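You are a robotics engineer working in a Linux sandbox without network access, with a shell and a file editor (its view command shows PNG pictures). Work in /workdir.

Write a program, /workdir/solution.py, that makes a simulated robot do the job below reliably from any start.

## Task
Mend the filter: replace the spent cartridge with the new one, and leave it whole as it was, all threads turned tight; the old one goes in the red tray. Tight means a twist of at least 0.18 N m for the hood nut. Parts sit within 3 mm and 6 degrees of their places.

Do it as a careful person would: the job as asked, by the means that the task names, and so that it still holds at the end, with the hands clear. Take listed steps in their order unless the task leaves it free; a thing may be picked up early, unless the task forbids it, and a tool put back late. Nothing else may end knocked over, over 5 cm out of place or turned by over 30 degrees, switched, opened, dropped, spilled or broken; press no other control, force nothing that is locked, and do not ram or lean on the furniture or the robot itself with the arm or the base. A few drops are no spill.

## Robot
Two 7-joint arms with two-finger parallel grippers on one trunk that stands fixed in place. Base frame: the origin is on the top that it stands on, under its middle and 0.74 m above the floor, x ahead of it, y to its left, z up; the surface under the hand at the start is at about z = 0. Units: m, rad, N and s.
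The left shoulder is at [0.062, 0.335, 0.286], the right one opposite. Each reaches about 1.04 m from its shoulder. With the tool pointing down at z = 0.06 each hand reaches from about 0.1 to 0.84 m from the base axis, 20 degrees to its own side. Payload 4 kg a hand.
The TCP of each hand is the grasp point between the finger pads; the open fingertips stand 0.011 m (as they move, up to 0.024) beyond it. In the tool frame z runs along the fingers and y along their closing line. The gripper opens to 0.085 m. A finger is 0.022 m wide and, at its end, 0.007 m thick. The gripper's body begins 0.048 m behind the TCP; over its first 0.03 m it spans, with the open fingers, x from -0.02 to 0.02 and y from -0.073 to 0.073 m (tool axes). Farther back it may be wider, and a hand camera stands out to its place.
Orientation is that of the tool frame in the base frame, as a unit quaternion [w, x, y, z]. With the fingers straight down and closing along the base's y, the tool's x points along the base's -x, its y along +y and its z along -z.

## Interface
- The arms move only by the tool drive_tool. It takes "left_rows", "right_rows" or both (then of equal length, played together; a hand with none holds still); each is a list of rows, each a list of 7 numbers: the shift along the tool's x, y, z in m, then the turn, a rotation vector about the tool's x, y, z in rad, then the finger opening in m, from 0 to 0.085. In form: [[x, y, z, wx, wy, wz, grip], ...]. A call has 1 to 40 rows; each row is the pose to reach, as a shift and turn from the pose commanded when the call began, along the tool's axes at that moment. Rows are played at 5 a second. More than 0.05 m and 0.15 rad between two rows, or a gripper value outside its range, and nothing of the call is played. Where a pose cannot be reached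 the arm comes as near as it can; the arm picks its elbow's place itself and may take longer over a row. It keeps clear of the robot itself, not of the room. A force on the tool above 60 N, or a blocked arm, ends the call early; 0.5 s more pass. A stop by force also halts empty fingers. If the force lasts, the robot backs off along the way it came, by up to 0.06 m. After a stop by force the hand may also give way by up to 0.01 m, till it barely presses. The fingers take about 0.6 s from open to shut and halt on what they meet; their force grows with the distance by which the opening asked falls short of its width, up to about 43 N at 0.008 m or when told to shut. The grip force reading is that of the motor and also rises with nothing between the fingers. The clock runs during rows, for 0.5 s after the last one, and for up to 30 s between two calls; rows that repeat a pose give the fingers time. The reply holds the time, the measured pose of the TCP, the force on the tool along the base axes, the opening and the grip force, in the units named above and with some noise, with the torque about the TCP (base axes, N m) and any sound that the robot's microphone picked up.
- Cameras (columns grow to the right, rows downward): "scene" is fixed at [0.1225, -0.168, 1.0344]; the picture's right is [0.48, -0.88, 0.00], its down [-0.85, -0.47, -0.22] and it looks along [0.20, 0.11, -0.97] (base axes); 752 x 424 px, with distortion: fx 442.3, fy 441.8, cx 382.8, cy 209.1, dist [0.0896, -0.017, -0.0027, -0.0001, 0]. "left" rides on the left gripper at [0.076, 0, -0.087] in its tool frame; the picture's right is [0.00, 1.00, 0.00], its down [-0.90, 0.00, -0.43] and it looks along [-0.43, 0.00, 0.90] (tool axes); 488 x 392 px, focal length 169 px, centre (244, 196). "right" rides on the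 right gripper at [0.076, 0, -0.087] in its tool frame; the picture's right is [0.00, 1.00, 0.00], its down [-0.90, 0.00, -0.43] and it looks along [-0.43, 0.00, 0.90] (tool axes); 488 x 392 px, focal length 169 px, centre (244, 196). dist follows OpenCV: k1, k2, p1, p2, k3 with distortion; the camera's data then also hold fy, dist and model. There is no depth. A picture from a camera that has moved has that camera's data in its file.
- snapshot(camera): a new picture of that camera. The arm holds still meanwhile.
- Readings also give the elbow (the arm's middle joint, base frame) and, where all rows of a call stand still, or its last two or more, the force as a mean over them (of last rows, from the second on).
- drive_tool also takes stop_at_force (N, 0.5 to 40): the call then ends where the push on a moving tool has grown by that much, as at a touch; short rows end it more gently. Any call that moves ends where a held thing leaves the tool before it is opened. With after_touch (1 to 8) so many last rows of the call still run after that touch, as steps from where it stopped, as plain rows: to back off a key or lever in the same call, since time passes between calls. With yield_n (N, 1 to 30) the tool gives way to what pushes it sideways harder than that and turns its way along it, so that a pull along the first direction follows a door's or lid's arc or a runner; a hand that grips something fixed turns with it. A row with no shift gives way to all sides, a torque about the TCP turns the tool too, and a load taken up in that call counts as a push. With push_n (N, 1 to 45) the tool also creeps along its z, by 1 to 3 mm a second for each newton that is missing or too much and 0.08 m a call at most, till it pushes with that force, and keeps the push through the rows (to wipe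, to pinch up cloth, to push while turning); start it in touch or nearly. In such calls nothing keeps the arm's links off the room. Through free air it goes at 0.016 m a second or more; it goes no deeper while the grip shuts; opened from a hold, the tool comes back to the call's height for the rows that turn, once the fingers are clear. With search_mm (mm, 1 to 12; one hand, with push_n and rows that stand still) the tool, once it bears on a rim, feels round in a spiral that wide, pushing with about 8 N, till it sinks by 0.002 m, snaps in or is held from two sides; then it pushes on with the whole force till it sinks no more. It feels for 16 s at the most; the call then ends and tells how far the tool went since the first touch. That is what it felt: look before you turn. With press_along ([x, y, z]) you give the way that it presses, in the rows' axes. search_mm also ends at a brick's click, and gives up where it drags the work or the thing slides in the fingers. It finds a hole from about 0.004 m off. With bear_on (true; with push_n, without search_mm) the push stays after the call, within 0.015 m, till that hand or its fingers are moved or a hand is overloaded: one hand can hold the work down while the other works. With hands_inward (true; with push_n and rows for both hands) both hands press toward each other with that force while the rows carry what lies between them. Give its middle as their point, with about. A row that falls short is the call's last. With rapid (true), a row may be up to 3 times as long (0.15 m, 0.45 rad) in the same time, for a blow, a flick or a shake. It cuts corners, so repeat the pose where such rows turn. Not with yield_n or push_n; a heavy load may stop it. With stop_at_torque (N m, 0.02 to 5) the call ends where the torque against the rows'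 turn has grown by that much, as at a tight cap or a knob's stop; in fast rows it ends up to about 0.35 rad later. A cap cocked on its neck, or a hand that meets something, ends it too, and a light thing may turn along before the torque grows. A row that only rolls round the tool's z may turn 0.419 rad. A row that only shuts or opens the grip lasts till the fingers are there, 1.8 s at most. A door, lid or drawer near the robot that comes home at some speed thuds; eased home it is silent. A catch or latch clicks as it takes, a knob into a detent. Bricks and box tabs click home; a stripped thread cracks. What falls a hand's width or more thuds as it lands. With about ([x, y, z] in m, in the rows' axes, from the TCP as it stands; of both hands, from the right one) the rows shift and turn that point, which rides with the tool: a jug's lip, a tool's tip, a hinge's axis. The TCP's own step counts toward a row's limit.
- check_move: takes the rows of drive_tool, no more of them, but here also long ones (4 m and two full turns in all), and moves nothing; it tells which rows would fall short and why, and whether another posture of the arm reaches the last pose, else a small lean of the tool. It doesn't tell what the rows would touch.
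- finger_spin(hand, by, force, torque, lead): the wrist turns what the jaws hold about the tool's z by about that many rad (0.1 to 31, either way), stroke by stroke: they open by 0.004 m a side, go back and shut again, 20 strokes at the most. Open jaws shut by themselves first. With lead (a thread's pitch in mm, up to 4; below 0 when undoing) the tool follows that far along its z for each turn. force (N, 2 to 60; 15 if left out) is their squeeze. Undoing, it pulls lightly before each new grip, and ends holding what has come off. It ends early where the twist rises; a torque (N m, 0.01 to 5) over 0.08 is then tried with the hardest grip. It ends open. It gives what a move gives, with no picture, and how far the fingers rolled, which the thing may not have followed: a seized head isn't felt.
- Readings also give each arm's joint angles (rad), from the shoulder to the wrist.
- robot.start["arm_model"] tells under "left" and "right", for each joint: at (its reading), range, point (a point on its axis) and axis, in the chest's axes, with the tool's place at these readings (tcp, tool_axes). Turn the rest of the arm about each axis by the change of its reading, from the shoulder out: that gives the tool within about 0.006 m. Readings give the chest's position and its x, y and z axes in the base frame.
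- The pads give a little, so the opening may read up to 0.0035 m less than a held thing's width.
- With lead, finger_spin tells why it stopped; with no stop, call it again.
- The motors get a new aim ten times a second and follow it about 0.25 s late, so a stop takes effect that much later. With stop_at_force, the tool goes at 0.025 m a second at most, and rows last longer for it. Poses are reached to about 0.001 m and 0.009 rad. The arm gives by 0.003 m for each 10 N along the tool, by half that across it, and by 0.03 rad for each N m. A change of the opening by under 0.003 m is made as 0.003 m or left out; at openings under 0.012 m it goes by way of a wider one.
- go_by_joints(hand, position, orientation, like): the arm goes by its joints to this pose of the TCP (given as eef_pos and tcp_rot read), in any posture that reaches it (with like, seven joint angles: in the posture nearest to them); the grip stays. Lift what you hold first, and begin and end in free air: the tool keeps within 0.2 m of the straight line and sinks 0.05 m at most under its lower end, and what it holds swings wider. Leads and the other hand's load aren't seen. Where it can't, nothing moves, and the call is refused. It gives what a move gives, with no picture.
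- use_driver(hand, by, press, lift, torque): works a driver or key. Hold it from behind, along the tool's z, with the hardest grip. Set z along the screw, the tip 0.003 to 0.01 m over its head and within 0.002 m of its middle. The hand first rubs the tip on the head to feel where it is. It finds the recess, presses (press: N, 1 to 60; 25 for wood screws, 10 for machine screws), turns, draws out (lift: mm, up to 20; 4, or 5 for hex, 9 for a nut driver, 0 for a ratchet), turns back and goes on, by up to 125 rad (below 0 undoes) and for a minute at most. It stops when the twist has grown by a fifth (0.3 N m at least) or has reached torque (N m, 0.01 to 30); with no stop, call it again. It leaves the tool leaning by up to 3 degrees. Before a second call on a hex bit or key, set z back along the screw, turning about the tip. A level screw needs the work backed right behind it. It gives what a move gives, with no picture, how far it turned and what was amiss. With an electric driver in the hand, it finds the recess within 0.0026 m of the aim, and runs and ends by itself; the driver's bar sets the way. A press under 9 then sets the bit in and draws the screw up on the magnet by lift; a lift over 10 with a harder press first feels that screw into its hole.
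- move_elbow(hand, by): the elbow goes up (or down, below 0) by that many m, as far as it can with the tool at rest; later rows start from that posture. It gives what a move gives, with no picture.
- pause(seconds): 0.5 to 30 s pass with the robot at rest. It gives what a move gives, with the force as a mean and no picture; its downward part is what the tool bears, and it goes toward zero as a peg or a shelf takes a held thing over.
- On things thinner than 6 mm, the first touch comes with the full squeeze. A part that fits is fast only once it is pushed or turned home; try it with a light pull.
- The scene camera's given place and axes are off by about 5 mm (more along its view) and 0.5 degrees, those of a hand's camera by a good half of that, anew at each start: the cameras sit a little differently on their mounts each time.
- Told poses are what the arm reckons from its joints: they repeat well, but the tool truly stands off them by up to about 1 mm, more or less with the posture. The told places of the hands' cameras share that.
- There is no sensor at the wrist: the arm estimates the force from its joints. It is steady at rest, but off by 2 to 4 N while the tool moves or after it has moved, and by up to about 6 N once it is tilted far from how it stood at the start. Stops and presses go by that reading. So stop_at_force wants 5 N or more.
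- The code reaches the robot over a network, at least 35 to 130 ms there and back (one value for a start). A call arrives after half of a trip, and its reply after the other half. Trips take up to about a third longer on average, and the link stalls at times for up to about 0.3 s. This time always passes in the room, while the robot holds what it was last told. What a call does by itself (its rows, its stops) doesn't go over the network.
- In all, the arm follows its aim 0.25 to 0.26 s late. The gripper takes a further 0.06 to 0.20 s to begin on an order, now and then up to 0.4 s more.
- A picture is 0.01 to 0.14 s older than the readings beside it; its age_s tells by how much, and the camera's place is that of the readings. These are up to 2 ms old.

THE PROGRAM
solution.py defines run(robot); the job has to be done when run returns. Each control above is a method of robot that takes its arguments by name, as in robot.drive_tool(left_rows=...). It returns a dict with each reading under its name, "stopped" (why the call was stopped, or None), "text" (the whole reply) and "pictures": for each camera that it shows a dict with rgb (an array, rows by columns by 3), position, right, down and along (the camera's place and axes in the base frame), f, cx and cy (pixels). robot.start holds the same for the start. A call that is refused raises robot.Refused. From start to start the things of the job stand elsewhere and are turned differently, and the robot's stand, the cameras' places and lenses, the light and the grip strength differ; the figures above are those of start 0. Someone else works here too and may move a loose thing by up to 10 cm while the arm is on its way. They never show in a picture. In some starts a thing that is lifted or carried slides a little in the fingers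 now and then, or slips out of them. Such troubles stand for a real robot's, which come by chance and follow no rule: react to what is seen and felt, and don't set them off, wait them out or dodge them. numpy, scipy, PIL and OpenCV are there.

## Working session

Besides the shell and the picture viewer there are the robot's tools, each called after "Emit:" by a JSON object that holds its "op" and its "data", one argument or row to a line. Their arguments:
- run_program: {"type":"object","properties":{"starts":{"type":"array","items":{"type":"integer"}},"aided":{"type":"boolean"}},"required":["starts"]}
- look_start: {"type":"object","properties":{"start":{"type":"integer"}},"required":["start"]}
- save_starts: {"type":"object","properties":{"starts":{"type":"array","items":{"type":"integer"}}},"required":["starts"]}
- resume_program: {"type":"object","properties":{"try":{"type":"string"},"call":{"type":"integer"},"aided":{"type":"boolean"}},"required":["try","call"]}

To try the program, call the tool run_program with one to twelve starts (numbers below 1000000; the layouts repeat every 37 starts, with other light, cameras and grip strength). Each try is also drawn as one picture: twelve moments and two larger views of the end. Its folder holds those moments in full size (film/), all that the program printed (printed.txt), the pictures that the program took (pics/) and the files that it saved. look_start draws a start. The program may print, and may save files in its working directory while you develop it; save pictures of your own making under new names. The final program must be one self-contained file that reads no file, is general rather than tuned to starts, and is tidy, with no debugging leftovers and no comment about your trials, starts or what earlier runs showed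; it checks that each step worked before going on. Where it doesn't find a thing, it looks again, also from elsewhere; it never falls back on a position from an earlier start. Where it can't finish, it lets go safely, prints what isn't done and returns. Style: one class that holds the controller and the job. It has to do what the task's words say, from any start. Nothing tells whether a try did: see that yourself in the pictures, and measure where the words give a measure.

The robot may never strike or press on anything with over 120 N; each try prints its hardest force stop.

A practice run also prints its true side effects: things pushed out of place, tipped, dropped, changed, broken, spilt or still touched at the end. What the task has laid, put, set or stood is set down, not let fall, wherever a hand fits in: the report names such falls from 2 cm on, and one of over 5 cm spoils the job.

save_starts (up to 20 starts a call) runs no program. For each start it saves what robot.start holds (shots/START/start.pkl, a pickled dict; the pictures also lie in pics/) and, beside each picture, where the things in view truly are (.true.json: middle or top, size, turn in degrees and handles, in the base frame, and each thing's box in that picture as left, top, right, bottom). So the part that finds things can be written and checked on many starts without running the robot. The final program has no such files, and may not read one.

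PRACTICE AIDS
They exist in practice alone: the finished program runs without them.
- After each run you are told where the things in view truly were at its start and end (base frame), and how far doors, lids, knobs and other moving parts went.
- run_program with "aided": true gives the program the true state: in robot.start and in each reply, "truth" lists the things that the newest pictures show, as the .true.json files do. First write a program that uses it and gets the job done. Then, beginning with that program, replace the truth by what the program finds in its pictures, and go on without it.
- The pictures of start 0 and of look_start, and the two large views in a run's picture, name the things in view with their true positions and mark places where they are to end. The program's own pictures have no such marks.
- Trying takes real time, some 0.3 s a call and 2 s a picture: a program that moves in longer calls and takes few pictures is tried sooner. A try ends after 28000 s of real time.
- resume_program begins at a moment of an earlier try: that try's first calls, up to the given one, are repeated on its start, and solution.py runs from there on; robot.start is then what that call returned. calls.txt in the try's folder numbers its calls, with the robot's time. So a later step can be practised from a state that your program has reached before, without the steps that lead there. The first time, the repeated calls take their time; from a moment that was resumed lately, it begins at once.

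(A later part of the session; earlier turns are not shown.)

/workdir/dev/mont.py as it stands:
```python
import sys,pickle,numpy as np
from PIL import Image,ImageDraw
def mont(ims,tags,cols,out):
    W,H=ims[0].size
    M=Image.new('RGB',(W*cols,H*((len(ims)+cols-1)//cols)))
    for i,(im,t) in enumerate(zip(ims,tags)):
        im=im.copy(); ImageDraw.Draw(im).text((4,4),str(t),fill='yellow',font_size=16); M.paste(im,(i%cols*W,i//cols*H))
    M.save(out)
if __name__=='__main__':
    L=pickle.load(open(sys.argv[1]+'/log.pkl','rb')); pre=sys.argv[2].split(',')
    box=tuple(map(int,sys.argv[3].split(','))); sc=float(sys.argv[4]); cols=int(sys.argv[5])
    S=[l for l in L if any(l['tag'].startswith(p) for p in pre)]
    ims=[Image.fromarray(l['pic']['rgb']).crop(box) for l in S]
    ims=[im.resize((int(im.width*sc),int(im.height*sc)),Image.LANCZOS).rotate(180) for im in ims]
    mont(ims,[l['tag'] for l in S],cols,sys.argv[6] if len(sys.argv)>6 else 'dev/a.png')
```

```bash
cd /workdir; sed -n 471,880p dev/job.py; cat dev/devtail.py
```

```text
            raise RuntimeError(f"there is no free spot for the {thing.kind}")
        return spots

    def draw_back(self):
        """Gets the hand clear after a mishap; a part that it holds stays in it."""
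        if self.arm is not None and self.held is None:
            self.release()
        elif self.arm is not None:
            self.move(above(self.arm.tool, max(self.safe_height(), self.arm.tool[2, 3])), step=0.012)

    # ------------------------------------------------------------ looking

    def scene(self):
        return [thing for thing in self.parts if thing.pose is not None]

    def outlines(self, group, around=None):
        """Points on the edges of all parts but some; only the nearest ones, if a pose is given."""
        points = np.vstack([apply(t.pose, t.shape.points[::3]) for t in besides(self.scene(), group)])
        return points if around is None else points[np.argsort(np.linalg.norm(points - around[:3, 3], axis=1))[:600]]

    def group(self, thing):
        """The parts that move together with a part, the most telling one first."""
        return [t for t in self.parts if t.mounted] if thing.mounted else [thing]

    @staticmethod
    def middle(thing, pose=None):
        return apply(thing.pose if pose is None else pose, (0, 0, thing.shape.corners[:, 2].max() / 2))

    def look(self):
        arm = self.arm
        picture = self.robot.snapshot(camera=arm.name)["pictures"][arm.name]
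        view = make_view(picture, np.eye(4) if arm.mount is None else arm.mount)
        tool = view.told @ np.linalg.inv(arm.camera)
        shift = tool[:3, 3] - arm.tool[:3, 3]
        arm.tool, arm.goal, arm.bias = tool, frame(shift) @ arm.goal, arm.bias + shift
        view.screens = [gripper(arm.tool, arm.width)]
        if self.held is not None:
            self.held.pose = arm.tool @ self.hold
        return view

    def spot(self, thing, views, radius=0.0):
        """Looks for a part within a radius of where it is thought to be, and tells whether it is there."""
        group = self.group(thing)
        lead, known = group[0], thing.pose is not None
        others = besides(self.scene(), group)
        for member in group if not known else ():
            member.pose = upright(0.45, 0.1) @ (LEANING if member is self.leaflet else member.seat if member.mounted else np.eye(4))
        spread = {"leaflet": (0.02, 0, 0, 0, 0, 0), "tray": (0,) * 6}.get(thing.kind, LEVEL)
        start = best = lead.pose
        record = 0.0
        for view in views:
            screens = view.screens + besides(others, [self.tray])
            for score, pose in search(view, group, screens, start[:2, 3] if radius else None, radius):
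                if score >= LOOKS[lead.kind].sure[0]:
                    place(group, pose)
                    fit([view], others + group, [(group, spread)])
                    if lead.fitted >= LOOKS[lead.kind].sure[1] and score + lead.fitted > record:
                        record, best = score + lead.fitted, lead.pose
            place(group, start)
        place(group, best)
        for member in group:
            if not record and not known:
                member.pose = None
            elif record and (not known or gap(start, best) > 0.025):
                member.oriented = False
                self.home = member.pose if member is self.tub else self.home
        return record > 0

    def gauge(self, view, thing=None, turn=0.05):
        """Measures a part that has hardly moved, and how the held one sits in the fingers, in which it may have slid."""
        if self.held is not None:
            results = []
            for pose in [lifted(self.held.pose, -drop) for drop in (0, 0.003, 0.006, 0.009)]:
                self.held.pose, jaws = pose, Record(shape=None, pose=self.arm.tool)
                fit([view], self.scene(), [([jaws, self.held], (0.001, 0.0005, 0.001, 0.005, 0.02, 0.005))])
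                results.append((self.held.fitted - 0.02 * len(results), self.held.pose))
            self.held.fitted, self.held.pose = max(results, key=lambda r: r[0])
            if self.held.fitted < 0.3:
                raise RuntimeError(f"the {self.held.kind} isn't seen in the fingers")
            self.take(self.held)
        if thing is not None:
            group = self.group(thing)
            movers = [(group, np.array(LOOSE) / 3 if thing.fallen else (0.003, 0.003, 0, 0, 0, turn))]
            if thing is self.tub and self.hood.mounted:
                movers.append(([self.hood], (0.0003, 0.0003, 0, 0, 0, 0.004)))
            fit([view], self.scene(), movers)
            if group[0].fitted < 0.45 and not (thing.fallen or self.spot(thing, [view]) or self.spot(thing, [view], 0.06)):
                fit([view], self.scene(), movers)
            if group[0].fitted < 0.3:
                raise RuntimeError(f"the {group[0].kind} isn't seen where it should be")

    def hover(self, thing, aim, opened=False):
        """Brings the hand over the pose that aim gives, and follows the part there if it has been moved."""
        for _ in range(4):
            target = aim()
            if opened:
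                self.arm.opening = self.grip.opening
            self.travel(target if self.held is None else self.outlook(target))
            if thing.fallen:
                return None
            view = self.look()
            if self.held is not None:
                self.gauge(view)
            if self.spot(thing, [view]) or self.spot(thing, [view], 0.14):
                if misfit(aim(), target) < 0.02:
                    return view
            elif thing.mounted or thing is self.tray:
                self.seek(thing)
            else:
                thing.fallen = True
                raise RuntimeError(f"the {thing.kind} no longer stands where it stood")
        raise RuntimeError(f"the {thing.kind} doesn't stay where it is")

    def outlook(self, tool):
        """A pose from which the camera sees the place that the held part hides at a pose of the tool."""
        options = [self.over(tool, tool[2, 3], yaw=heading(tool) + yaw) @ BEHIND for yaw in (0, 1.5, -1.5)]
        return min(options, key=lambda option: self.strain(option) + abs(wrap(heading(option) - heading(tool))))

    def locate(self, thing):
        """Finds how a part lies that may have fallen, from pictures taken all round it."""
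        self.draw_back()
        last = centre = self.middle(thing)
        others, found = besides(self.scene(), [thing]), False
        for k in range(9):
            tools = [self.over(frame(centre), 0.165, swing=swing) @ ASIDE for swing in np.linspace(1, -1, 4) * SWING]
            views = []
            for tool in tools[::1 if self.swing() > 0 else -1]:
                if self.strain(self.leaned(tool, strict=False)) < 3:
                    self.arm.opening = 0.085
                    self.travel(tool, 0.165)
                    views.append(self.look())
            if len(views) > 1 and self.make_out(thing, views, others, centre, 0.06 if found else 0.15):
                if found or np.linalg.norm((self.middle(thing) - centre)[:2]) < 0.05:
                    break
                centre, found = self.middle(thing), True
            else:
                centre, found = last + spin((0, 0, 2.4 * k)) @ (0.15, 0, 0), False
        else:
            raise RuntimeError(f"the {thing.kind} isn't to be found")
        thing.oriented = False
        if thing.pose[2, 2] > 0.997 and thing.pose[2, 3] < 0.002:
            thing.pose, thing.fallen = levelled(thing.pose), False

    def make_out(self, thing, views, others, centre, radius):
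        """Sets a fallen part to the pose that suits some pictures best, and tells whether that is convincing."""
        record, best = 0.0, thing.pose
        screens = [t for t in besides(others, [self.hood, self.tray]) if t.kind == "nut" or not t.mounted]
        for score, pose in search_fallen(views, thing, screens, centre, radius):
            for thing.pose in face_up(views, thing, pose) if "cartridge" in thing.kind else [pose]:
                fit(views, self.scene(), [([thing], LOOSE)])
                if score > 0.4 and thing.fitted > 0.45 and score + thing.fitted > record:
                    record, best = score + thing.fitted, thing.pose
        if thing.kind == "nut":
            best = best @ upright(yaw=-np.arctan2(best[2, 0], best[2, 1]))
        thing.pose = best
        return record > 0

    def seek(self, thing):
        """Looks for a missing part from higher up, and then from other places."""
        near = next((t.pose for t in (thing, self.tub) if t.pose is not None), self.arm.tool)
        for turn in (0, 0.5, -0.5):
            out = spin((0, 0, turn)) @ (near[:3, 3] - self.arm.shoulder) * (1, 1, 0)
            middle = frame(self.arm.shoulder + out * np.clip(1, *np.array([0.33, 0.55]) / np.linalg.norm(out)))
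            for swing in (0, 2.1, -2.1):
                tool = self.over(middle, 0.24, swing=swing)
                if self.strain(tool) < np.pi:
                    self.travel(tool, 0.24)
                    views = [self.look(), make_view(self.robot.snapshot(camera="scene")["pictures"]["scene"])]
                    if self.spot(thing, views, 0.8 if thing.pose is None else 0.2 + 0.4 * abs(turn)):
                        return
        raise RuntimeError(f"the {thing.kind} isn't to be found")

    def read_front(self, thing, views):
        """Turns the model of a keyed part the right way round, if its label shows."""
        yaws = np.arange(0, TURN - 0.1, LOOKS[thing.kind].period)
        shares = [max(label_share(view, self.scene(), thing.kind, turned(thing.pose, yaw)) for view in views) for yaw in yaws]
        if max(shares) > LABELS[thing.kind].least + sorted(shares)[-2]:
            yaw = yaws[np.argmax(shares)]
            if thing is self.tub:
                self.home = turned(self.home, yaw)
                for other in besides(self.parts, [thing, self.new, self.tray, self.leaflet]):
                    other.seat = upright(yaw=-yaw) @ other.seat
            thing.pose, thing.oriented = turned(thing.pose, yaw), True

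    def orient(self, thing):
        """Looks at a keyed part from its sides till its label shows."""
        self.read_front(thing, [self.hover(thing, lambda: self.over(thing.pose) @ ASIDE)])
        tools = [self.over(thing.pose, yaw=heading(thing.pose) + (k + 0.5) * TURN / 4) @ ASIDE for k in range(4)]
        tools = sorted(tools, key=lambda tool: abs(self.swing(tool) - self.swing()))
        for tool in tools + [turned(tool @ np.linalg.inv(ASIDE), TURN / 8) @ ASIDE for tool in tools]:
            if not thing.oriented and self.strain(tool) < 2.7:
                self.travel(tool)
                view = self.look()
                if self.spot(thing, [view]):
                    self.read_front(thing, [view])
        if not thing.oriented:
            raise RuntimeError(f"the label of the {thing.kind} isn't to be seen")

    def calibrate(self):
        """Finds how the hand's camera sits on its mount, from views of the filter from all round."""
        arm = self.arm
        if self.tub.pose is None:
            self.seek(self.tub)
        group, views, poses, cameras = self.group(self.tub), [], [], []
        for swing in np.linspace(1, -1, 4) * SWING * np.sign(self.swing()):
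            views.append(self.hover(self.tub, lambda: self.over(self.tub.pose, swing=swing) @ ASIDE))
            poses.append(group[0].pose)
            cameras.append(np.linalg.inv(frame(-arm.bias) @ arm.tool) @ views[-1].told)
        middle = blend(poses)
        if max(misfit(pose, middle) for pose in poses) > 0.012:
            raise RuntimeError("the filter has been moved")
        shift = np.mean([(middle - pose)[:3, 3] @ view.pose[:3, :3] for view, pose in zip(views, poses)], 0)
        for view in views:
            view.pose = view.told @ frame(shift)
        place(group, middle)
        fit(views, self.scene(), [(group, LEVEL), (views, (0.003,) * 3 + (0.006,) * 3)], (3, 2, 2, 1.5, 1.5))
        if self.tub.fitted < 0.45:
            raise RuntimeError("the views of the filter don't agree")
        arm.mount, arm.camera = np.linalg.inv(views[0].told) @ views[0].pose, blend(cameras)
        self.surveyed += views
        self.read_front(self.tub, views)

    # ------------------------------------------------------------ where the hands may go

    def choose_arm(self, *things):
        """Sets an arm that reaches these parts to work, and gets the other one out of its way."""
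        things = [thing for thing in things if thing.pose is not None]
        places = np.array([thing.pose[:3, 3] for thing in things] or [self.arms[0].tool[:3, 3]])
        slack = np.array([0.07 * (thing is self.tray) for thing in things] or [0])

        def margin(arm):
            reach = np.linalg.norm((places - arm.shoulder)[:, :2], axis=1)
            return min(*(reach + slack - NEAR), *(FAR - 0.02 + slack - reach), self.before_leaflet(arm.shoulder * (1, 1, 0)) / 4)

        if self.arm is None or margin(self.arm) < -0.04:
            self.arm = max(self.arms, key=lambda arm: min(margin(arm), 0.03))
        self.stow(besides(self.arms, [self.arm])[0], np.vstack([places, *[t.pose[:3, 3] for t in self.scene()[:-1]]]))
        if self.arm.mount is None:
            self.calibrate()

    def stow(self, idle, places):
        worker = self.arm
        swept = np.vstack([worker.shoulder + t * (places - worker.shoulder) for t in (0.5, 0.75, 1)])[:, :2]

        def distance(place):
            return min(np.linalg.norm(swept - place[:2], axis=1).min(), 0.34)

        options = [idle.shoulder * (1, 1, 0) + spin((0, 0, a)) @ (0.29, 0, 0.36) for a in np.arange(-1.5, 1.55, 0.1)]
        options = [p for p in options if self.leaflet.pose is not None and self.before_leaflet(p * (1, 1, 0)) > -0.07]
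        best = max(options, key=lambda p: distance(p) - 0.05 * np.linalg.norm(p - idle.tool[:3, 3]), default=None)
        if best is not None and distance(idle.tool[:3, 3]) < min(distance(best) - 0.03, 0.28):
            self.arm = idle
            try:
                self.travel(self.over(frame(best), swing=np.clip(self.swing(), -SWING, SWING)), best[2])
            finally:
                self.arm = worker

    def before_leaflet(self, point):
        """How far a point lies in front of the leaflet, which leans toward the wall."""
        return 1.0 if self.leaflet.pose is None else apply(np.linalg.inv(self.leaflet.pose), point)[2]

    def room(self, point):
        """How far a point is from the leaflet, the arms' feet and the post between them."""
        feet = [np.linalg.norm(arm.shoulder[:2] - point[:2]) - (0.07 if arm is self.arm else 0.09) for arm in self.arms]
        return min(self.before_leaflet(point), np.linalg.norm(point[:2]) - 0.07, *feet)

    def strain(self, tool):
        """How awkward a pose of the tool is: its swing, and more where the arm lacks reach or the hand lacks room."""
        points = apply(tool, [(0.105, 0, -0.08), (0, 0.075, -0.05), (0, -0.075, -0.05), (0, 0, -WRIST)])
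        room = min(min(self.room(point), point[2]) - girth for point, girth in zip(points, (0.02, 0.02, 0.02, 0.07)))
        reach, swing = np.linalg.norm(points[3] - self.arm.shoulder), abs(self.swing(tool))
        return swing + 10 * max(swing + np.sin(slant(tool)) - 2.5, 0) + 150 * max(-room, 0) \
            + 40 * max(NEAR - reach, reach - FAR, 0) + 5 * sum(misfit(tool, pose) < 0.024 for pose in self.shunned)

    def crowding(self, tool, grip, thing):
        """More strain for a pose at which the hand, opened for a part, would come close to the other parts or the table."""
        free = clearance(Record(shape=grip.hand, pose=tool), self.outlines(self.group(thing), tool))
        return 500 * (max(0.007 - free, 0) + max(-apply(tool, grip.hand.corners)[:, 2].min(), 0))

    def awkwardness(self, thing, pose, grip):
        """How ill a grip suits a part at a pose."""
        tool = pose @ grip.pose
        if tool[2, 2] > -0.55:
            return np.inf
        return self.strain(tool) + self.crowding(tool, grip, thing) + grip.detour

    def handiest(self, tools):
        return min(tools, key=self.strain)

    def azimuth(self, pose):
        return np.arctan2(*(pose[:3, 3] - self.arm.shoulder)[1::-1])

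    def swing(self, tool=None):
        """How far a pose of the tool, or else the tool as it stands, is rolled from the middle of its range."""
        if tool is None:
            return wrap(self.swing(self.arm.tool) + self.arm.roll) - self.arm.roll
        return wrap(heading(tool) - self.azimuth(tool))

    def over(self, pose, height=HOVER, yaw=None, swing=None):
        """The tool pointing down over a pose, at a yaw or a swing, or else in the handiest way."""
        if yaw is None and swing is None:
            return self.handiest([self.over(pose, height, swing=s) for s in np.linspace(-2, 2, 9)])
        return upright(*pose[:2, 3], height, self.azimuth(pose) + swing if yaw is None else yaw) @ DOWN

    def leaned(self, tool, strict=True):
        """A pose of the tool, leaning about the TCP as little as it takes for the arm to reach it."""
        axis = spin((0, 0, self.azimuth(tool))) @ (0, 1, 0)
        for lean in sorted(np.arange(-15, 16) * 0.02, key=abs):
            option = frame(tool[:3, 3], spin(lean * axis) @ tool[:3, :3])
            if NEAR < np.linalg.norm(apply(option, (0, 0, -WRIST)) - self.arm.shoulder) < FAR:
                return option
        if strict:
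            raise RuntimeError("that is out of the arm's reach")
        return tool

    def safe_height(self):
        """The height at which the hand, and what it holds, clears everything on the table."""
        top = max([apply(t.pose, t.shape.corners)[:, 2].max() for t in besides(self.scene(), [self.held, self.leaflet])] + [0])
        hang = 0.025
        if self.held is not None:
            hang = max(self.arm.tool[2, 3] - lowest(self.held, self.held.pose), -lowest(self.held, DOWN @ self.hold))
        return max(top + hang + 0.02, HOVER)

    # ------------------------------------------------------------ moving

    def note(self, reply):
        for arm in self.arms:
            turn = Rotation.from_quat(np.roll(reply[arm.name + "_tcp_rot"], -1))
            arm.tool = frame(reply[arm.name + "_eef_pos"] + arm.bias, turn.as_matrix())
            arm.width, arm.roll = reply[arm.name + "_width"], arm.sense * reply[arm.name + "_joint angles"][6]
            arm.twist = reply[arm.name + "_wrist_torque"][2]
        if self.held is not None:
            self.held.pose = self.arm.tool @ self.hold

    def drive(self, poses, **options):
        """Plays poses that are given in the tool's frame, and tells why it was stopped, if it was."""
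        arm = self.arm
        rows = [[*map(float, pose[:3, 3]), *map(float, turn), float(arm.opening)] for pose, turn in zip(poses, self.turns(poses))]
        reply = self.robot.drive_tool(**{arm.name + "_rows": rows}, **options)
        self.note(reply)
        # A move lands a little beside the commanded pose, and it is that which the next rows start from.
        goal = arm.goal @ poses[-1]
        reached = not reply["stopped"] and np.linalg.norm(goal[:3, 3] - arm.tool[:3, 3]) < 0.0015
        arm.goal = blend([goal, arm.tool], (0.7, 0.3)) if reached else arm.tool
        if self.held is not None and arm.width < self.grip.width - 0.0025:
            thing, self.held = self.held, None
            thing.pose, thing.fallen = levelled(thing.pose), True
            raise RuntimeError(f"the {thing.kind} slipped out of the fingers")
        return reply["stopped"]

    @staticmethod
    def turns(poses):
        """The poses' rotation vectors, going on past half a turn."""
        turns = np.array([Rotation.from_matrix(pose[:3, :3]).as_rotvec() for pose in poses])
        turns[:, 2] = np.unwrap(turns[:, 2])
        return turns

    def move(self, target, step=0.04, turn=0.14, **options):
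        """Goes straight to a pose, rolling the way that the wrist allows, and tells whether a touch stopped it."""
        for _ in range(4):
            start = self.arm.goal
            yaw = wrap(heading(target) - heading(start))
            if gap(target, start) > 0.02 or abs(yaw) > 0.3:
                yaw = self.swing(target) - self.swing() + wrap(self.azimuth(target) - self.azimuth(start))
            tilt = Rotation.from_matrix(target[:3, :3] @ turned(start, yaw)[:3, :3].T).as_rotvec()
            shift = target[:3, 3] - start[:3, 3]
            count = int(max(np.linalg.norm(shift) / step, (abs(yaw) + np.linalg.norm(tilt)) / turn)) + 1
            way = [frame(start[:3, 3] + t * shift, spin(t * tilt) @ spin((0, 0, t * yaw)) @ start[:3, :3])
                   for t in np.arange(1, count + 1) / count][:int(min(2.9 / turn if abs(yaw) > 2.9 else 39, 39))]
            stopped = self.drive([np.linalg.inv(start) @ pose for pose in way + way[-1:]], **options)
            if stopped and "stop_at_force" in options:
                return True
            if stopped:
                raise RuntimeError(stopped)
            if len(way) == count and np.linalg.norm(self.arm.tool[:3, 3] - target[:3, 3]) < 0.006:
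                return False
        self.shunned.append(target)
        raise RuntimeError("the arm doesn't get to where it should")

    def feel(self, target, step, force):
        """Goes slowly to a pose, and tells whether something stands in the way; a stop that doesn't repeat is none."""
        for _ in range(4):
            before = self.arm.tool[:3, 3]
            if not self.move(target, step=step, stop_at_force=force):
                return False
            if np.linalg.norm(self.arm.tool[:3, 3] - before) < 0.003:
                break
        return True

    def travel(self, target, height=0.0):
        """Goes over a pose of the tool, by way of a safe height and round the arm's own foot."""
        height = max(self.safe_height(), height)
        if self.arm.tool[2, 3] < height - 0.005:
            self.move(self.leaned(above(self.arm.tool, height)), step=0.02)
        halfway = ((self.arm.tool + target)[:3, 3] / 2 - self.arm.shoulder) * (1, 1, 0)
        if np.linalg.norm(halfway) < NEAR and abs(wrap(self.azimuth(target) - self.azimuth(self.arm.tool))) > 0.8:
            way = frame(self.arm.shoulder + halfway / np.linalg.norm(halfway) * (NEAR + 0.04))
            self.move(self.over(way, self.arm.tool[2, 3], swing=(self.swing() + self.swing(target)) / 2))
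        if self.arm.tool[2, 3] > height + 0.03:
            self.move(self.leaned(above(target, self.arm.tool[2, 3])))
        self.move(self.leaned(above(target, height)), step=0.04 if self.held is None else 0.03)


def run(robot):
    FilterJob(robot).run()


# ---- development only
import pickle, time, os, traceback
T0 = time.time()
class Tap:
    def __init__(s, robot):
        s.r = robot; s.start = robot.start; s.Refused = robot.Refused; s.n = 0; s.truth = robot.start.get('truth'); s.t = 0
        s.f = open('trace.pkl', 'wb'); pickle.dump(('start', {}, robot.start), s.f); s.log = open('log.txt', 'w')
    def __getattr__(s, name):
        def call(**kw):
            s.n += 1
            try: r = getattr(s.r, name)(**kw)
            except s.Refused as e:
                s.P('REFUSED', name, e); pickle.dump((name, kw, str(e)), s.f); raise
            pickle.dump((name, kw, r), s.f); s.f.flush()
            s.t = r.get('time', s.t)
            if name == 'snapshot': s.truth = r.get('truth')
            if name == 'drive_tool':
                h = 'left' if 'left_rows' in kw else 'right'; rows = kw[h + '_rows']
                extra = [l for l in r['text'].split('\n') if not l.startswith(('left', 'right', 'chest', 'time')) or 'out of reach' in l]
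                s.P('   .', h[0], len(rows), np.round(rows[-1], 4).tolist(), {k: v for k, v in kw.items() if 'rows' not in k} or '', '->', r[h + '_eef_pos'],
                    'w', r[h + '_width'], 'g', r[h + '_grasp_force'], 'F', r[h + '_ft_force'], 'T', r[h + '_wrist_torque'][2], 'j7', r[h + '_joint angles'][6], *extra)
            return r
        return call
    def P(s, *a): print('%d %.1f' % (s.n, s.t), *a, '@%d/%d' % (time.time() - T0, time.process_time()), file=s.log, flush=True)
NM = {'tub': 'filter tub', 'hood': 'fan hood', 'nut': 'hood nut', 'tray': 'red tray', 'leaflet': 'fume filter leaflet'}
MID = {'tub': (0, 0, .033), 'hood': (0, 0, .02), 'nut': (0, 0, .0205), 'new cartridge': (0, .002, .028), 'spent cartridge': (0, .002, .028), 'tray': (0, 0, .004), 'leaflet': (0, .15, 0)}
class Dev(FilterJob):
    def err(s, t):
        if t.pose is None: return t.kind + ' None'
        c = apply(t.pose, MID[t.kind]); out = '%s %s %.1f tilt%.1f f%.2f' % (t.kind[:5], np.round(c * 1e3, 1).tolist(), np.degrees(heading(t.pose)), np.degrees(np.arccos(np.clip(t.pose[2, 2], -1, 1))), getattr(t, 'fitted', 0))
        T = s.robot.truth or []; T = T['things'] if isinstance(T, dict) else T
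        T = [x for x in T if x['name'] == NM.get(t.kind, t.kind)]
        if T:
            x = min(T, key=lambda x: np.linalg.norm(c - x.get('centre', x.get('top'))))
            out += ' ERR %s yaw %s tilt %s' % (np.round((c - x.get('centre', x.get('top'))) * 1e3, 1).tolist(), x['yaw'], x.get('tilt'))
        return out
    def spot(s, thing, views, radius=0.0):
        r = super().spot(thing, views, radius)
        s.robot.P('  spot', radius, r, np.round(SCORES[-len(views):], 2), s.err(s.tub if thing.mounted else thing)); return r
    def gauge(s, view, thing=None, *a):
        try: super().gauge(view, thing, *a)
        finally: s.robot.P('  gauge', s.err(s.tub if thing.mounted else thing) if thing else '', '| held ' + s.err(s.held) if s.held and s.held is not thing else '', ('| ' + s.err(s.hood)) if thing is s.tub and s.hood.mounted and s.held else '')
    def bear_down(s, tool):
        r = super().bear_down(tool); s.robot.P('  bear', r, s.held.kind, np.round((s.arm.tool - tool)[:3, 3] * 1e3, 1)); return r
    def seated(s, thing):
        r = super().seated(thing); s.robot.P('  seat', r, s.err(thing)); return r
    def make_out(s, thing, views, *a):
        pickle.dump((s.robot.n, thing.kind, views, [(t.kind, t.pose) for t in a[0]], a[1:], s.robot.truth), open('mo%d.pkl' % s.robot.n, 'wb'))
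        r = super().make_out(thing, views, *a); s.robot.P('  LOCATE', r, len(views), np.round(FS, 2), s.err(thing)); return r
    def squeeze(s, thing, opening):
        if thing.fallen: s.robot.P('  GRIP', thing.kind, s.grip.lean, 'slant %.0f swing %.2f' % (np.degrees(slant(s.arm.tool)), s.swing()), 'cost %.1f' % s.awkwardness(thing, thing.pose, s.grip))
        super().squeeze(thing, opening)
    def calibrate(s):
        super().calibrate(); m = s.arm.mount
        s.robot.P('  mount', s.arm.name, np.round(m[:3, 3] * 1e3, 1), np.round(Rotation.from_matrix(m[:3, :3]).as_rotvec() * 1e3, 1), np.round(s.arm.camera[:3, 3] * 1e3, 1), s.err(s.tub), s.tub.oriented)
    def insist(s, name, step, *things):
        s.robot.P('STEP', name)
        def traced(*a):
            try: step(*a)
            except Exception as e:
                s.robot.P('TROUBLE', e, [f.name for f in traceback.extract_tb(e.__traceback__)][1:]); raise
        r = super().insist(name, traced, *things)
        if os.environ.get('STOP', STOP) == name: raise SystemExit
        return r
SCORES = []; _search = search; STOP = ''
def search(*a):
    r = _search(*a); SCORES.append(max([x[0] for x in r] or [0])); return r
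FS = []; _sf = search_fallen
def search_fallen(*a):
    r = _sf(*a); FS[:] = [x[0] for x in r]; return r
def run(robot):
    try: Dev(Tap(robot)).run()
    except SystemExit: pass
```

```bash
cd /workdir; cat dev/lg.sh; W=330 dev/lg.sh 021_start0 97 135 all
```

```text
#!/bin/bash
# lg.sh run from to [all]
awk -v a=$2 -v b=$3 '$1>=a && $1<=b' /workdir/runs/$1/log.txt | sed -e "s/{'stop_at_force': \([0-9]*\)}/SF\1/; s/{'push_n': \([0-9]*\)}/P\1/; s/, / /g; s/-0\.0\([] ]\)/0\1/g; s/\([[ ]\)0\.0\([] ]\)/\10\2/g; s/\([[ ]\)0\.0\([] ]\)/\10\2/g; s/\([[ -]\)0\./\1./g; s/  */ /g; s/the commanded pose is now the measured one//; s/stopped in row/STOP/; s/ (.* hand)//" | if [ -z "$4" ]; then grep -v ' \. [lr] '; else cat; fi | cut -c1-${W:-230}
97 228.7 . l 2 [.0002 .0005 -.0002 .0066 -.0128 -.0068 .0378] -> [.3252 -.0226 .0304] w .0375 g 0 F [-.2 1.9 1.2] T -.17 j7 .611 @391/47
97 228.7 GRIP nut 45 slant 35 swing .00 cost 2.8 @391/47
98 230.4 . l 1 [0 0 0 0 0 0 .016] -> [.3253 -.0226 .0306] w .024 g 42.8 F [-.6 2.7 1.5] T -.11 j7 .607 @393/47
99 230.4 gauge nut [340.8 -43.7 11.4] -143.3 tilt79.8 f0.86 ERR [-.2 -.7 .4] yaw 33.0 tilt 81 @394/47
100 233.7 . l 13 [.0768 0 -.1091 0 0 0 .016] -> [.3257 -.0222 .1636] w .024 g 41.8 F [-1.4 1.6 .2] T -.12 j7 .836 @399/47
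101 239.4 . l 12 [-.0142 .2514 -.0096 .0125 -1.3867 .1224 .016] -> [.1143 -.1566 .1627] w .024 g 42.2 F [2.7 -.9 .3] T .03 j7 -.393 @408/47
102 239.4 gauge | held nut [106.0 -143.7 133.9] -149.2 tilt0.9 f0.69 ERR [-1.0 1.3 .9] yaw 9.0 tilt 2 @409/47
103 240.4 . l 23 [.0753 .0007 .0741 .0148 -.0109 .0038 .016] SF10 -> [.1143 -.1566 .1629] w .024 g 42.5 F [2.7 -.9 .4] T .04 j7 -.393 left hand out of reach approached as far as the arm can: row 1 (row 1: joint 6 at its end (1 is at the shoulder); short by .005 m and .017 rad) @410/47
104 245.5 . l 23 [.0752 .0006 .0745 .0152 -.0145 .0028 .016] SF10 -> [.1151 -.1604 .0575] w .024 g 42.7 F [2.2 -1.4 .4] T .07 j7 -.349 @417/47
105 247.5 . l 9 [.0105 .0001 .0109 .0009 -.0015 .0008 .016] SF7 -> [.115 -.1599 .0499] w .024 g 42.2 F [.5 -.5 2.3] T -.04 j7 -.342 STOP 7: the force on the tool changed by as much as was asked; the commanded pose now lies on the row's line as far along as the tool got @421/47
105 247.5 bear True nut [.2 .3 .8] @421/47
106 248.5 . l 1 [0 0 0 0 0 0 .04] -> [.115 -.1598 .0497] w .04 g 0 F [.7 -.8 1.7] T -.06 j7 -.342 @423/47
107 249.6 . l 4 [.0001 0 -.0349 0 0 0 .04] -> [.1259 -.1777 .0716] w .04 g 0 F [-.1 -.2 .7] T -.16 j7 -.382 left hand out of reach approached as far as the arm can: row 3 (row 3: joint 6 at its end (1 is at the shoulder); short by .004 m and 0 rad) @424/47
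108 250.7 . l 6 [-.0475 -.0001 -.0487 0 0 0 .04] -> [.1257 -.1771 .0861] w .04 g .2 F [1.0 -2.0 1.5] T -.15 j7 -.387 left hand out of reach approached as far as the arm can: row 2 (row 2: joint 6 at its end (1 is at the shoulder); short by .014 m and 0 rad) @425/47
109 251.7 . l 5 [-.0367 .0001 -.039 -.0005 -.0052 -.0006 .04] -> [.126 -.1779 .1034] w .04 g 0 F [.7 -1.0 -.1] T -.2 j7 -.433 left hand out of reach approached as far as the arm can: row 2 (row 2: joint 6 at its end (1 is at the shoulder); short by .009 m and .017 rad) @426/47
110 252.4 . l 4 [-.0249 .0003 -.0264 .0124 -.0221 .0003 .04] -> [.1252 -.177 .1078] w .04 g .1 F [1.0 -1.2 .4] T -.09 j7 -.408 left hand out of reach approached as far as the arm can: row 1 (row 1: joint 6 at its end (1 is at the shoulder); short by .008 m and .017 rad) @426/47
111 253.2 . l 4 [-.021 0 -.0239 .0124 -.0221 .0003 .04] -> [.1255 -.1767 .1117] w .04 g .1 F [.8 -1.1 -.9] T -.2 j7 -.41 left hand out of reach approached as far as the arm can: row 1 (row 1: joint 6 at its end (1 is at the shoulder); short by .007 m and .017 rad) @427/47
111 253.2 TROUBLE the arm doesn't get to where it should ['stand_up' 'park' 'set_down' 'release' 'move'] @427/47
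112 253.9 . l 4 [0 0 -.035 0 0 0 .04] -> [.1268 -.177 .1129] w .04 g .1 F [1.1 -2.1 -.1] T -.2 j7 -.408 left hand out of reach approached as far as the arm can: row 1 (row 1: joint 6 at its end (1 is at the shoulder); short by .01 m and 0 rad) @428/47
113 254.7 . l 4 [.0004 .001 -.0335 .0002 -.0077 -.0009 .04] -> [.1279 -.1785 .1157] w .04 g .1 F [0 -2.6 -.5] T -.32 j7 -.428 left hand out of reach approached as far as the arm can: row 1 (row 1: joint 6 at its end (1 is at the shoulder); short by .008 m and .017 rad) @429/47
114 255.4 . l 4 [.0009 .0011 -.0302 .0002 -.0077 -.0009 .04] -> [.1278 -.1793 .1174] w .04 g 0 F [.5 -2.2 -1.1] T -.26 j7 -.436 left hand out of reach approached as far as the arm can: row 1 (row 1: joint 6 at its end (1 is at the shoulder); short by .008 m and 0 rad) @429/47
115 256.2 . l 3 [.0019 .0008 -.0285 .0072 -.0177 .0061 .04] -> [.1281 -.1795 .1176] w .04 g .1 F [.7 -2.6 .1] T -.18 j7 -.421 left hand out of reach approached as far as the arm can: row 1 (row 1: joint 6 at its end (1 is at the shoulder); short by .013 m and .017 rad) @430/47
115 256.2 TROUBLE the arm doesn't get to where it should ['draw_back' 'release' 'move'] @430/47
116 257.2 . l 4 [0 0 -.035 0 0 0 .04] -> [.1327 -.1843 .1278] w .04 g .1 F [1.2 -1.6 .4] T -.07 j7 -.463 left hand out of reach approached as far as the arm can: row 2 (row 2: joint 6 at its end (1 is at the shoulder); short by .012 m and .035 rad) @431/47
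117 257.9 . l 3 [.0026 .0015 -.023 .0084 -.0257 -.0047 .04] -> [.1326 -.1842 .1284] w .04 g 0 F [2.0 -2.0 .5] T -.11 j7 -.41 left hand out of reach approached as far as the arm can: row 1 (row 1: joint 6 at its end (1 is at the shoulder); short by .011 m and .017 rad) @432/47
118 258.7 . l 3 [.0031 .0016 -.0226 .0106 -.0263 -.0037 .04] -> [.1329 -.1849 .1289] w .04 g .1 F [2.2 -1.6 .4] T -.06 j7 -.41 left hand out of reach approached as far as the arm can: row 1 (row 1: joint 6 at its end (1 is at the shoulder); short by .011 m and .017 rad) @432/47
119 259.4 . l 3 [.0029 .0014 -.0218 .0071 -.0268 -.0053 .04] -> [.1329 -.1849 .13] w .04 g 0 F [2.3 -2.0 .2] T -.05 j7 -.41 left hand out of reach approached as far as the arm can: row 1 (row 1: joint 6 at its end (1 is at the shoulder); short by .01 m and .017 rad) @433/47
119 259.4 TROUBLE the arm doesn't get to where it should ['draw_back' 'release' 'move'] @433/47
119 259.4 RESULT False nut [106.8 -146.4 21.3] -150.1 tilt0.1 f0.69 ERR [-.2 -1.4 -111.7] yaw 9.0 tilt 2 @433/47
120 260.5 . l 2 [-.0063 .0002 -.0073 0 0 0 .04] -> [.1341 -.1863 .1409] w .04 g .1 F [1.4 -1.0 .4] T -.11 j7 -.447 @434/47
120 260.5 STEP aside @434/47
121 261.5 . l 25 [-.0556 -.124 .0434 .8855 .2256 2.4277 .0378] -> [.1351 -.1785 .1416] w .0373 g .1 F [1.1 -2.8 .5] T -.22 j7 -.339 left hand out of reach approached as far as the arm can: row 2 (row 2: joint 6 at its end (1 is at the shoulder); short by .006 m and .122 rad) @436/47
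122 262.3 . l 24 [-.0629 -.1105 .0465 .846 .2386 2.3124 .0378] -> [.1365 -.1766 .142] w .0373 g 0 F [1.2 -2.3 .7] T -.18 j7 -.262 left hand out of reach approached as far as the arm can: row 1 (row 1: joint 6 at its end (1 is at the shoulder); short by .004 m and .07 rad) @438/47
123 263.1 . l 23 [-.0655 -.1053 .0481 .839 .2414 2.2719 .0378] -> [.1381 -.1751 .1419] w .0373 g .1 F [1.1 -2.2 1.0] T -.21 j7 -.234 left hand out of reach approached as far as the arm can: row 1 (row 1: joint 6 at its end (1 is at the shoulder); short by .004 m and .087 rad) @440/47
124 263.9 . l 23 [-.0675 -.1011 .0487 .8318 .2406 2.2455 .0378] -> [.1379 -.1739 .1418] w .0373 g .1 F [1.5 -.8 1.2] T -.13 j7 -.176 left hand out of reach approached as far as the arm can: row 1 (row 1: joint 6 at its end (1 is at the shoulder); short by .005 m and .087 rad) @442/47
124 263.9 TROUBLE the arm doesn't get to where it should ['put_aside' 'pick' 'unscrew' 'hover' 'travel' 'move'] @442/47
125 264.8 . l 2 [0 0 0 0 0 0 .0378] -> [.1381 -.1738 .1416] w .0373 g .1 F [1.5 -.8 1.1] T -.12 j7 -.176 @442/47
126 265.6 . l 23 [-.069 -.0989 .0485 .8286 .2371 2.2212 .0378] -> [.1382 -.1738 .1416] w .0373 g 0 F [1.5 -.8 1.1] T -.12 j7 -.176 left hand out of reach approached as far as the arm can: row 1 (row 1: joint 6 at its end (1 is at the shoulder); short by .006 m and .105 rad) @445/47
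127 266.4 . l 23 [-.069 -.0986 .0486 .8273 .2393 2.2214 .0378] -> [.1382 -.1738 .1416] w .0373 g .1 F [1.5 -.9 1.1] T -.11 j7 -.176 left hand out of reach approached as far as the arm can: row 1 (row 1: joint 6 at its end (1 is at the shoulder); short by .006 m and .105 rad) @447/47
128 267.1 . l 23 [-.069 -.0986 .0486 .8273 .2393 2.2214 .0378] -> [.1382 -.1738 .1416] w .0373 g .1 F [1.5 -.8 1.1] T -.12 j7 -.176 left hand out of reach approached as far as the arm can: row 1 (row 1: joint 6 at its end (1 is at the shoulder); short by .006 m and .105 rad) @448/47
129 267.9 . l 23 [-.069 -.0986 .0486 .8273 .2393 2.2214 .0378] -> [.1382 -.1738 .1416] w .0373 g 0 F [1.5 -.8 1.1] T -.12 j7 -.176 left hand out of reach approached as far as the arm can: row 1 (row 1: joint 6 at its end (1 is at the shoulder); short by .006 m and .105 rad) @452/47
129 267.9 TROUBLE the arm doesn't get to where it should ['put_aside' 'pick' 'unscrew' 'hover' 'travel' 'move'] @452/47
130 268.8 . l 2 [0 0 0 0 0 0 .0378] -> [.1381 -.1738 .1416] w .0373 g .1 F [1.5 -.9 1.1] T -.13 j7 -.176 @453/47
131 269.6 . l 23 [-.069 -.0986 .0486 .8273 .2393 2.2214 .0378] -> [.1382 -.1738 .1416] w .0373 g 0 F [1.5 -.8 1.1] T -.12 j7 -.176 left hand out of reach approached as far as the arm can: row 1 (row 1: joint 6 at its end (1 is at the shoulder); short by .006 m and .105 rad) @457/47
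132 270.3 . l 23 [-.069 -.0986 .0486 .8273 .2393 2.2214 .0378] -> [.1382 -.1738 .1416] w .0373 g .1 F [1.5 -.8 1.1] T -.14 j7 -.176 left hand out of reach approached as far as the arm can: row 1 (row 1: joint 6 at its end (1 is at the shoulder); short by .006 m and .105 rad) @460/47
133 271.1 . l 23 [-.069 -.0986 .0486 .8273 .2393 2.2214 .0378] -> [.1382 -.1738 .1416] w .0373 g .1 F [1.5 -.9 1.2] T -.12 j7 -.176 left hand out of reach approached as far as the arm can: row 1 (row 1: joint 6 at its end (1 is at the shoulder); short by .006 m and .105 rad) @462/47
134 271.9 . l 23 [-.069 -.0986 .0486 .8273 .2393 2.2214 .0378] -> [.1382 -.1739 .1416] w .0373 g .1 F [1.4 -.8 1.2] T -.12 j7 -.176 left hand out of reach approached as far as the arm can: row 1 (row 1: joint 6 at its end (1 is at the shoulder); short by .006 m and .105 rad) @464/47
134 271.9 TROUBLE the arm doesn't get to where it should ['put_aside' 'pick' 'unscrew' 'hover' 'travel' 'move'] @464/47
134 271.9 STEP toss hood @464/47
135 274.2 . l 9 [-.027 -.115 .0129 -.0239 .6871 -.3024 .082] -> [.2362 -.1067 .1407] w .0829 g 0 F [.3 .3 1.0] T -.1 j7 -.325 @467/47
```

```bash
cd /workdir; cat dev/rp.py; grep -h "out of reach" runs/021_start*/log.txt | sed -e 's/.*as far as the arm can: //' -e 's/[0-9]\+\.[0-9]\+/X/g; s/row [0-9]*/row N/g; s/@.*//' | sort | uniq -c | sort -rn | head -20; W=330 dev/lg.sh 021_start14 68 97 all
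```

```text
import sys,pickle,io,contextlib,importlib.util,os,numpy as np
sys.path.insert(0,'/workdir/dev')
from PIL import Image
from mont import mont
def trace(run,upto=10**9):
    f=open(f'/workdir/runs/{run}/trace.pkl','rb'); out=[]
    try:
        while len(out)<=upto: out.append(pickle.load(f))
    except (EOFError,pickle.UnpicklingError): pass
    return out
def pics(run,ns,box=(0,0,488,392),sc=1,cols=4,out='/workdir/dev/a.png'):
    T=trace(run,max(ns)); ims=[]
    for n in ns:
        p=list(T[n][2]['pictures'].values())[0]; im=Image.fromarray(p['rgb']).crop(box)
        ims.append(im.resize((int(im.width*sc),int(im.height*sc)),Image.LANCZOS).rotate(180))
    mont(ims,ns,min(cols,len(ns)),out)
def snaps(run): return [i for i,t in enumerate(trace(run)) if t[0]=='snapshot']
if __name__=='__main__':
    a=sys.argv; box=tuple(map(int,a[3].split(','))) if len(a)>3 else (0,0,488,392)
    pics(a[1],[int(x) for x in a[2].split(',')],box,float(a[4]) if len(a)>4 else 1,int(a[5]) if len(a)>5 else 4)
    211 row N (row N: joint 6, 7 at its end (1 is at the shoulder); short by X m and X rad) 
    122 row N (row N: joint 7 at its end (1 is at the shoulder); short by X m and X rad) 
     83 row N (row N: joint 6 at its end (1 is at the shoulder); short by X m and X rad) 
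     21 row N (row N: joint 7 at its end (1 is at the shoulder); short by X m and X rad) hardest press of base, trunk or arm so far: 66 N stops so far: 1 
     13 row N (row N: joint 5, 6 at its end (1 is at the shoulder); short by X m and X rad) 
     11 row N (row N: joint 4, 7 at its end (1 is at the shoulder); short by X m and X rad) hardest press of base, trunk or arm so far: 66 N stops so far: 2 
      8 row N (row N: joint 6 at its end (1 is at the shoulder); short by X m and X rad) hardest press of base, trunk or arm so far: 66 N stops so far: 2 
      2 row N (row N: joint 5, 6, 7 at its end (1 is at the shoulder); short by X m and X rad) 
      1 row N (row N: the arm would meet the robot's body; short by X m and X rad) 
      1 row N (row N: joint 4, 7 at its end (1 is at the shoulder); short by X m and X rad) the left upper arm leant on something, up to 7 N hardest press of base, trunk or arm so far: 66 N stops so far: 2 
      1 row N (row N: joint 4 at its end (1 is at the shoulder); short by X m and X rad) 
      1 row N (row N: joint 2, 7 at its end (1 is at the shoulder); short by X m and X rad) the left upper arm leant on something, up to 65 N hardest press of base, trunk or arm so far: 66 N stops so far: 2 stopped in row N (left hand): the arm was blocked (upper arm on something outside); the commanded pose is now the measured one 
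68 156.4 . l 1 [0 0 0 0 0 0 .085] -> [.6715 .2341 .1639] w .0852 g .1 F [1.8 .9 -1.9] T -.05 j7 -.012 @294/23
68 156.4 TOSSED nut @294/23
68 156.4 STEP stand nut @294/23
69 157.4 . l 2 [0 -.0001 -.0001 -.0016 .0002 -.0007 .085] -> [.6715 .2341 .1638] w .0852 g .1 F [1.7 .9 -1.9] T -.05 j7 -.012 @295/23
70 166.2 . l 22 [.0108 -.041 .0113 .7941 -.529 -1.9317 .085] -> [.6799 .277 .1651] w .0852 g 0 F [0 -2.4 -1.2] T .22 j7 .478 @302/23
72 169.5 . l 13 [-.045 .0449 .0001 .0002 -.0006 1.572 .085] -> [.7427 .2677 .1658] w .0852 g 0 F [-.5 -1.5 .3] T -.01 j7 2.171 @306/23
74 172.4 . l 21 [-.0783 -.0003 -.0002 -.0002 .0009 2.731 .085] -> [.7177 .249 .1652] w .0852 g 0 F [0 -.6 -.1] T .11 j7 3.056 left hand out of reach approached as far as the arm can: row 9 (row 9: joint 7 at its end (1 is at the shoulder); short by .003 m and .122 rad) @309/23
75 173.4 . l 16 [-.0264 .0523 -.0004 -.0008 .0023 2.0312 .085] -> [.7159 .2491 .1649] w .0852 g 0 F [1.2 -.9 -.3] T .14 j7 3.053 left hand out of reach approached as far as the arm can: row 1 (row 1: joint 7 at its end (1 is at the shoulder); short by .004 m and .122 rad) @310/23
76 174.3 . l 16 [-.0243 .0517 -.0007 -.0008 .0023 2.023 .085] -> [.7164 .2502 .1647] w .0852 g 0 F [.7 -.5 -.7] T .1 j7 3.063 left hand out of reach approached as far as the arm can: row 1 (row 1: joint 7 at its end (1 is at the shoulder); short by .003 m and .122 rad) @311/23
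77 175.0 . l 16 [-.0238 .0531 -.0009 -.0008 .0023 2.0147 .085] -> [.7151 .2507 .1637] w .0852 g 0 F [1.0 -.6 -.7] T -.01 j7 3.056 left hand out of reach approached as far as the arm can: row 1 (row 1: joint 7 at its end (1 is at the shoulder); short by .004 m and .122 rad) @312/23
77 175.0 TROUBLE the arm doesn't get to where it should ['stand_up' 'locate' 'travel' 'move'] @312/23
78 176.0 . l 2 [0 0 0 0 0 0 .085] -> [.7151 .2505 .1638] w .0852 g 0 F [.9 -.4 -.9] T .01 j7 3.056 @313/23
79 176.9 . l 2 [.0001 .0001 -.0001 0 0 0 .085] -> [.715 .2507 .1638] w .0852 g 0 F [.9 -.7 -.7] T .09 j7 3.054 @314/23
80 179.4 . l 10 [.0162 -.0284 -.0016 -.002 -.0007 -1.1269 .085] -> [.7431 .2679 .1663] w .0852 g 0 F [-.3 -.6 -.5] T .2 j7 2.101 @316/23
82 182.7 . l 13 [-.0449 -.0449 .0004 0 0 -1.5712 .085] -> [.68 .2769 .1661] w .0852 g .1 F [1.5 -1.3 -1.8] T -.13 j7 .257 @319/23
83 182.7 LOCATE True 2 [.54 .54 .53] nut [651.7 286.7 14.1] -21.5 tilt100.9 f0.60 ERR [.7 3.7 3.1] yaw -2.0 tilt 81 @329/28
84 188.8 . l 3 [.0696 -.0202 .0003 .0003 .0005 -.0628 .085] -> [.6219 .3205 .1655] w .0852 g .1 F [1.2 -.5 -1.1] T .16 j7 .091 @333/28
86 192.0 . l 13 [-.0451 .0451 .0003 .0016 .0013 1.5694 .085] -> [.6862 .3152 .164] w .0852 g .2 F [-1.7 -.3 -2.1] T .17 j7 1.843 @337/28
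88 195.1 . l 13 [-.045 .0447 -.0002 .0005 .0027 1.5721 .085] -> [.6806 .2627 .1642] w .0852 g .2 F [-.6 .9 -1.2] T .13 j7 3.058 left hand out of reach approached as far as the arm can: row 11 (row 11: joint 7 at its end (1 is at the shoulder); short by .006 m and .122 rad) @341/28
89 195.9 . l 3 [.0061 .0086 -.0008 .001 -.0027 .2507 .085] -> [.6808 .2627 .1642] w .0852 g .1 F [-.6 1.0 -1.3] T .13 j7 3.056 left hand out of reach approached as far as the arm can: row 1 (row 1: joint 7 at its end (1 is at the shoulder); short by .005 m and .122 rad) @341/28
90 196.7 . l 3 [.0059 .0087 -.0008 .001 -.0027 .2527 .085] -> [.6808 .2628 .1642] w .0852 g 0 F [-.5 1.0 -1.2] T .12 j7 3.056 left hand out of reach approached as far as the arm can: row 1 (row 1: joint 7 at its end (1 is at the shoulder); short by .005 m and .122 rad) @342/28
91 197.4 . l 3 [.006 .0088 -.0008 .001 -.0027 .2527 .085] -> [.6808 .2627 .1642] w .0852 g 0 F [-.7 .6 -1.2] T .12 j7 3.056 left hand out of reach approached as far as the arm can: row 1 (row 1: joint 7 at its end (1 is at the shoulder); short by .005 m and .122 rad) @343/28
91 197.4 TROUBLE the arm doesn't get to where it should ['stand_up' 'locate' 'travel' 'move'] @343/28
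92 198.3 . l 2 [0 0 0 0 0 0 .085] -> [.6808 .2627 .1642] w .0852 g 0 F [-.4 .7 -1.1] T .13 j7 3.056 @344/28
93 199.3 . l 2 [0 0 0 0 0 0 .085] -> [.6808 .2627 .1642] w .0852 g .1 F [-.7 .8 -1.2] T .12 j7 3.056 @344/28
94 200.0 . l 15 [-.0489 .041 -.0009 -.0014 -.003 1.8234 .085] -> [.6802 .2647 .1633] w .0852 g .1 F [-.2 .5 -1.1] T .22 j7 3.054 left hand out of reach approached as far as the arm can: row 1 (row 1: joint 7 at its end (1 is at the shoulder); short by .004 m and .122 rad) @346/28
95 200.8 . l 15 [-.0473 .0423 -.0018 -.0014 -.003 1.8234 .085] -> [.6797 .266 .1632] w .0852 g 0 F [-.1 .4 -2.0] T .16 j7 3.054 left hand out of reach approached as far as the arm can: row 1 (row 1: joint 7 at its end (1 is at the shoulder); short by .004 m and .122 rad) @347/28
96 201.5 . l 15 [-.0461 .0431 -.0019 -.0014 -.003 1.8234 .085] -> [.6788 .2664 .1631] w .0852 g .1 F [.2 .4 -2.2] T .07 j7 3.051 left hand out of reach approached as far as the arm can: row 1 (row 1: joint 7 at its end (1 is at the shoulder); short by .004 m and .122 rad) @348/28
97 202.3 . l 15 [-.0452 .0429 -.0019 -.0014 -.003 1.8234 .085] -> [.6777 .2685 .1619] w .0852 g 0 F [.8 .9 -1.1] T .24 j7 3.061 left hand out of reach approached as far as the arm can: row 1 (row 1: joint 7 at its end (1 is at the shoulder); short by .004 m and .122 rad) @349/28
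97 202.3 TROUBLE the arm doesn't get to where it should ['stand_up' 'locate' 'travel' 'move'] @349/28
97 202.3 RESULT False nut [651.7 286.7 14.1] -21.5 tilt100.9 f0.60 ERR [.7 3.7 3.1] yaw -2.0 tilt 81 @349/28
```

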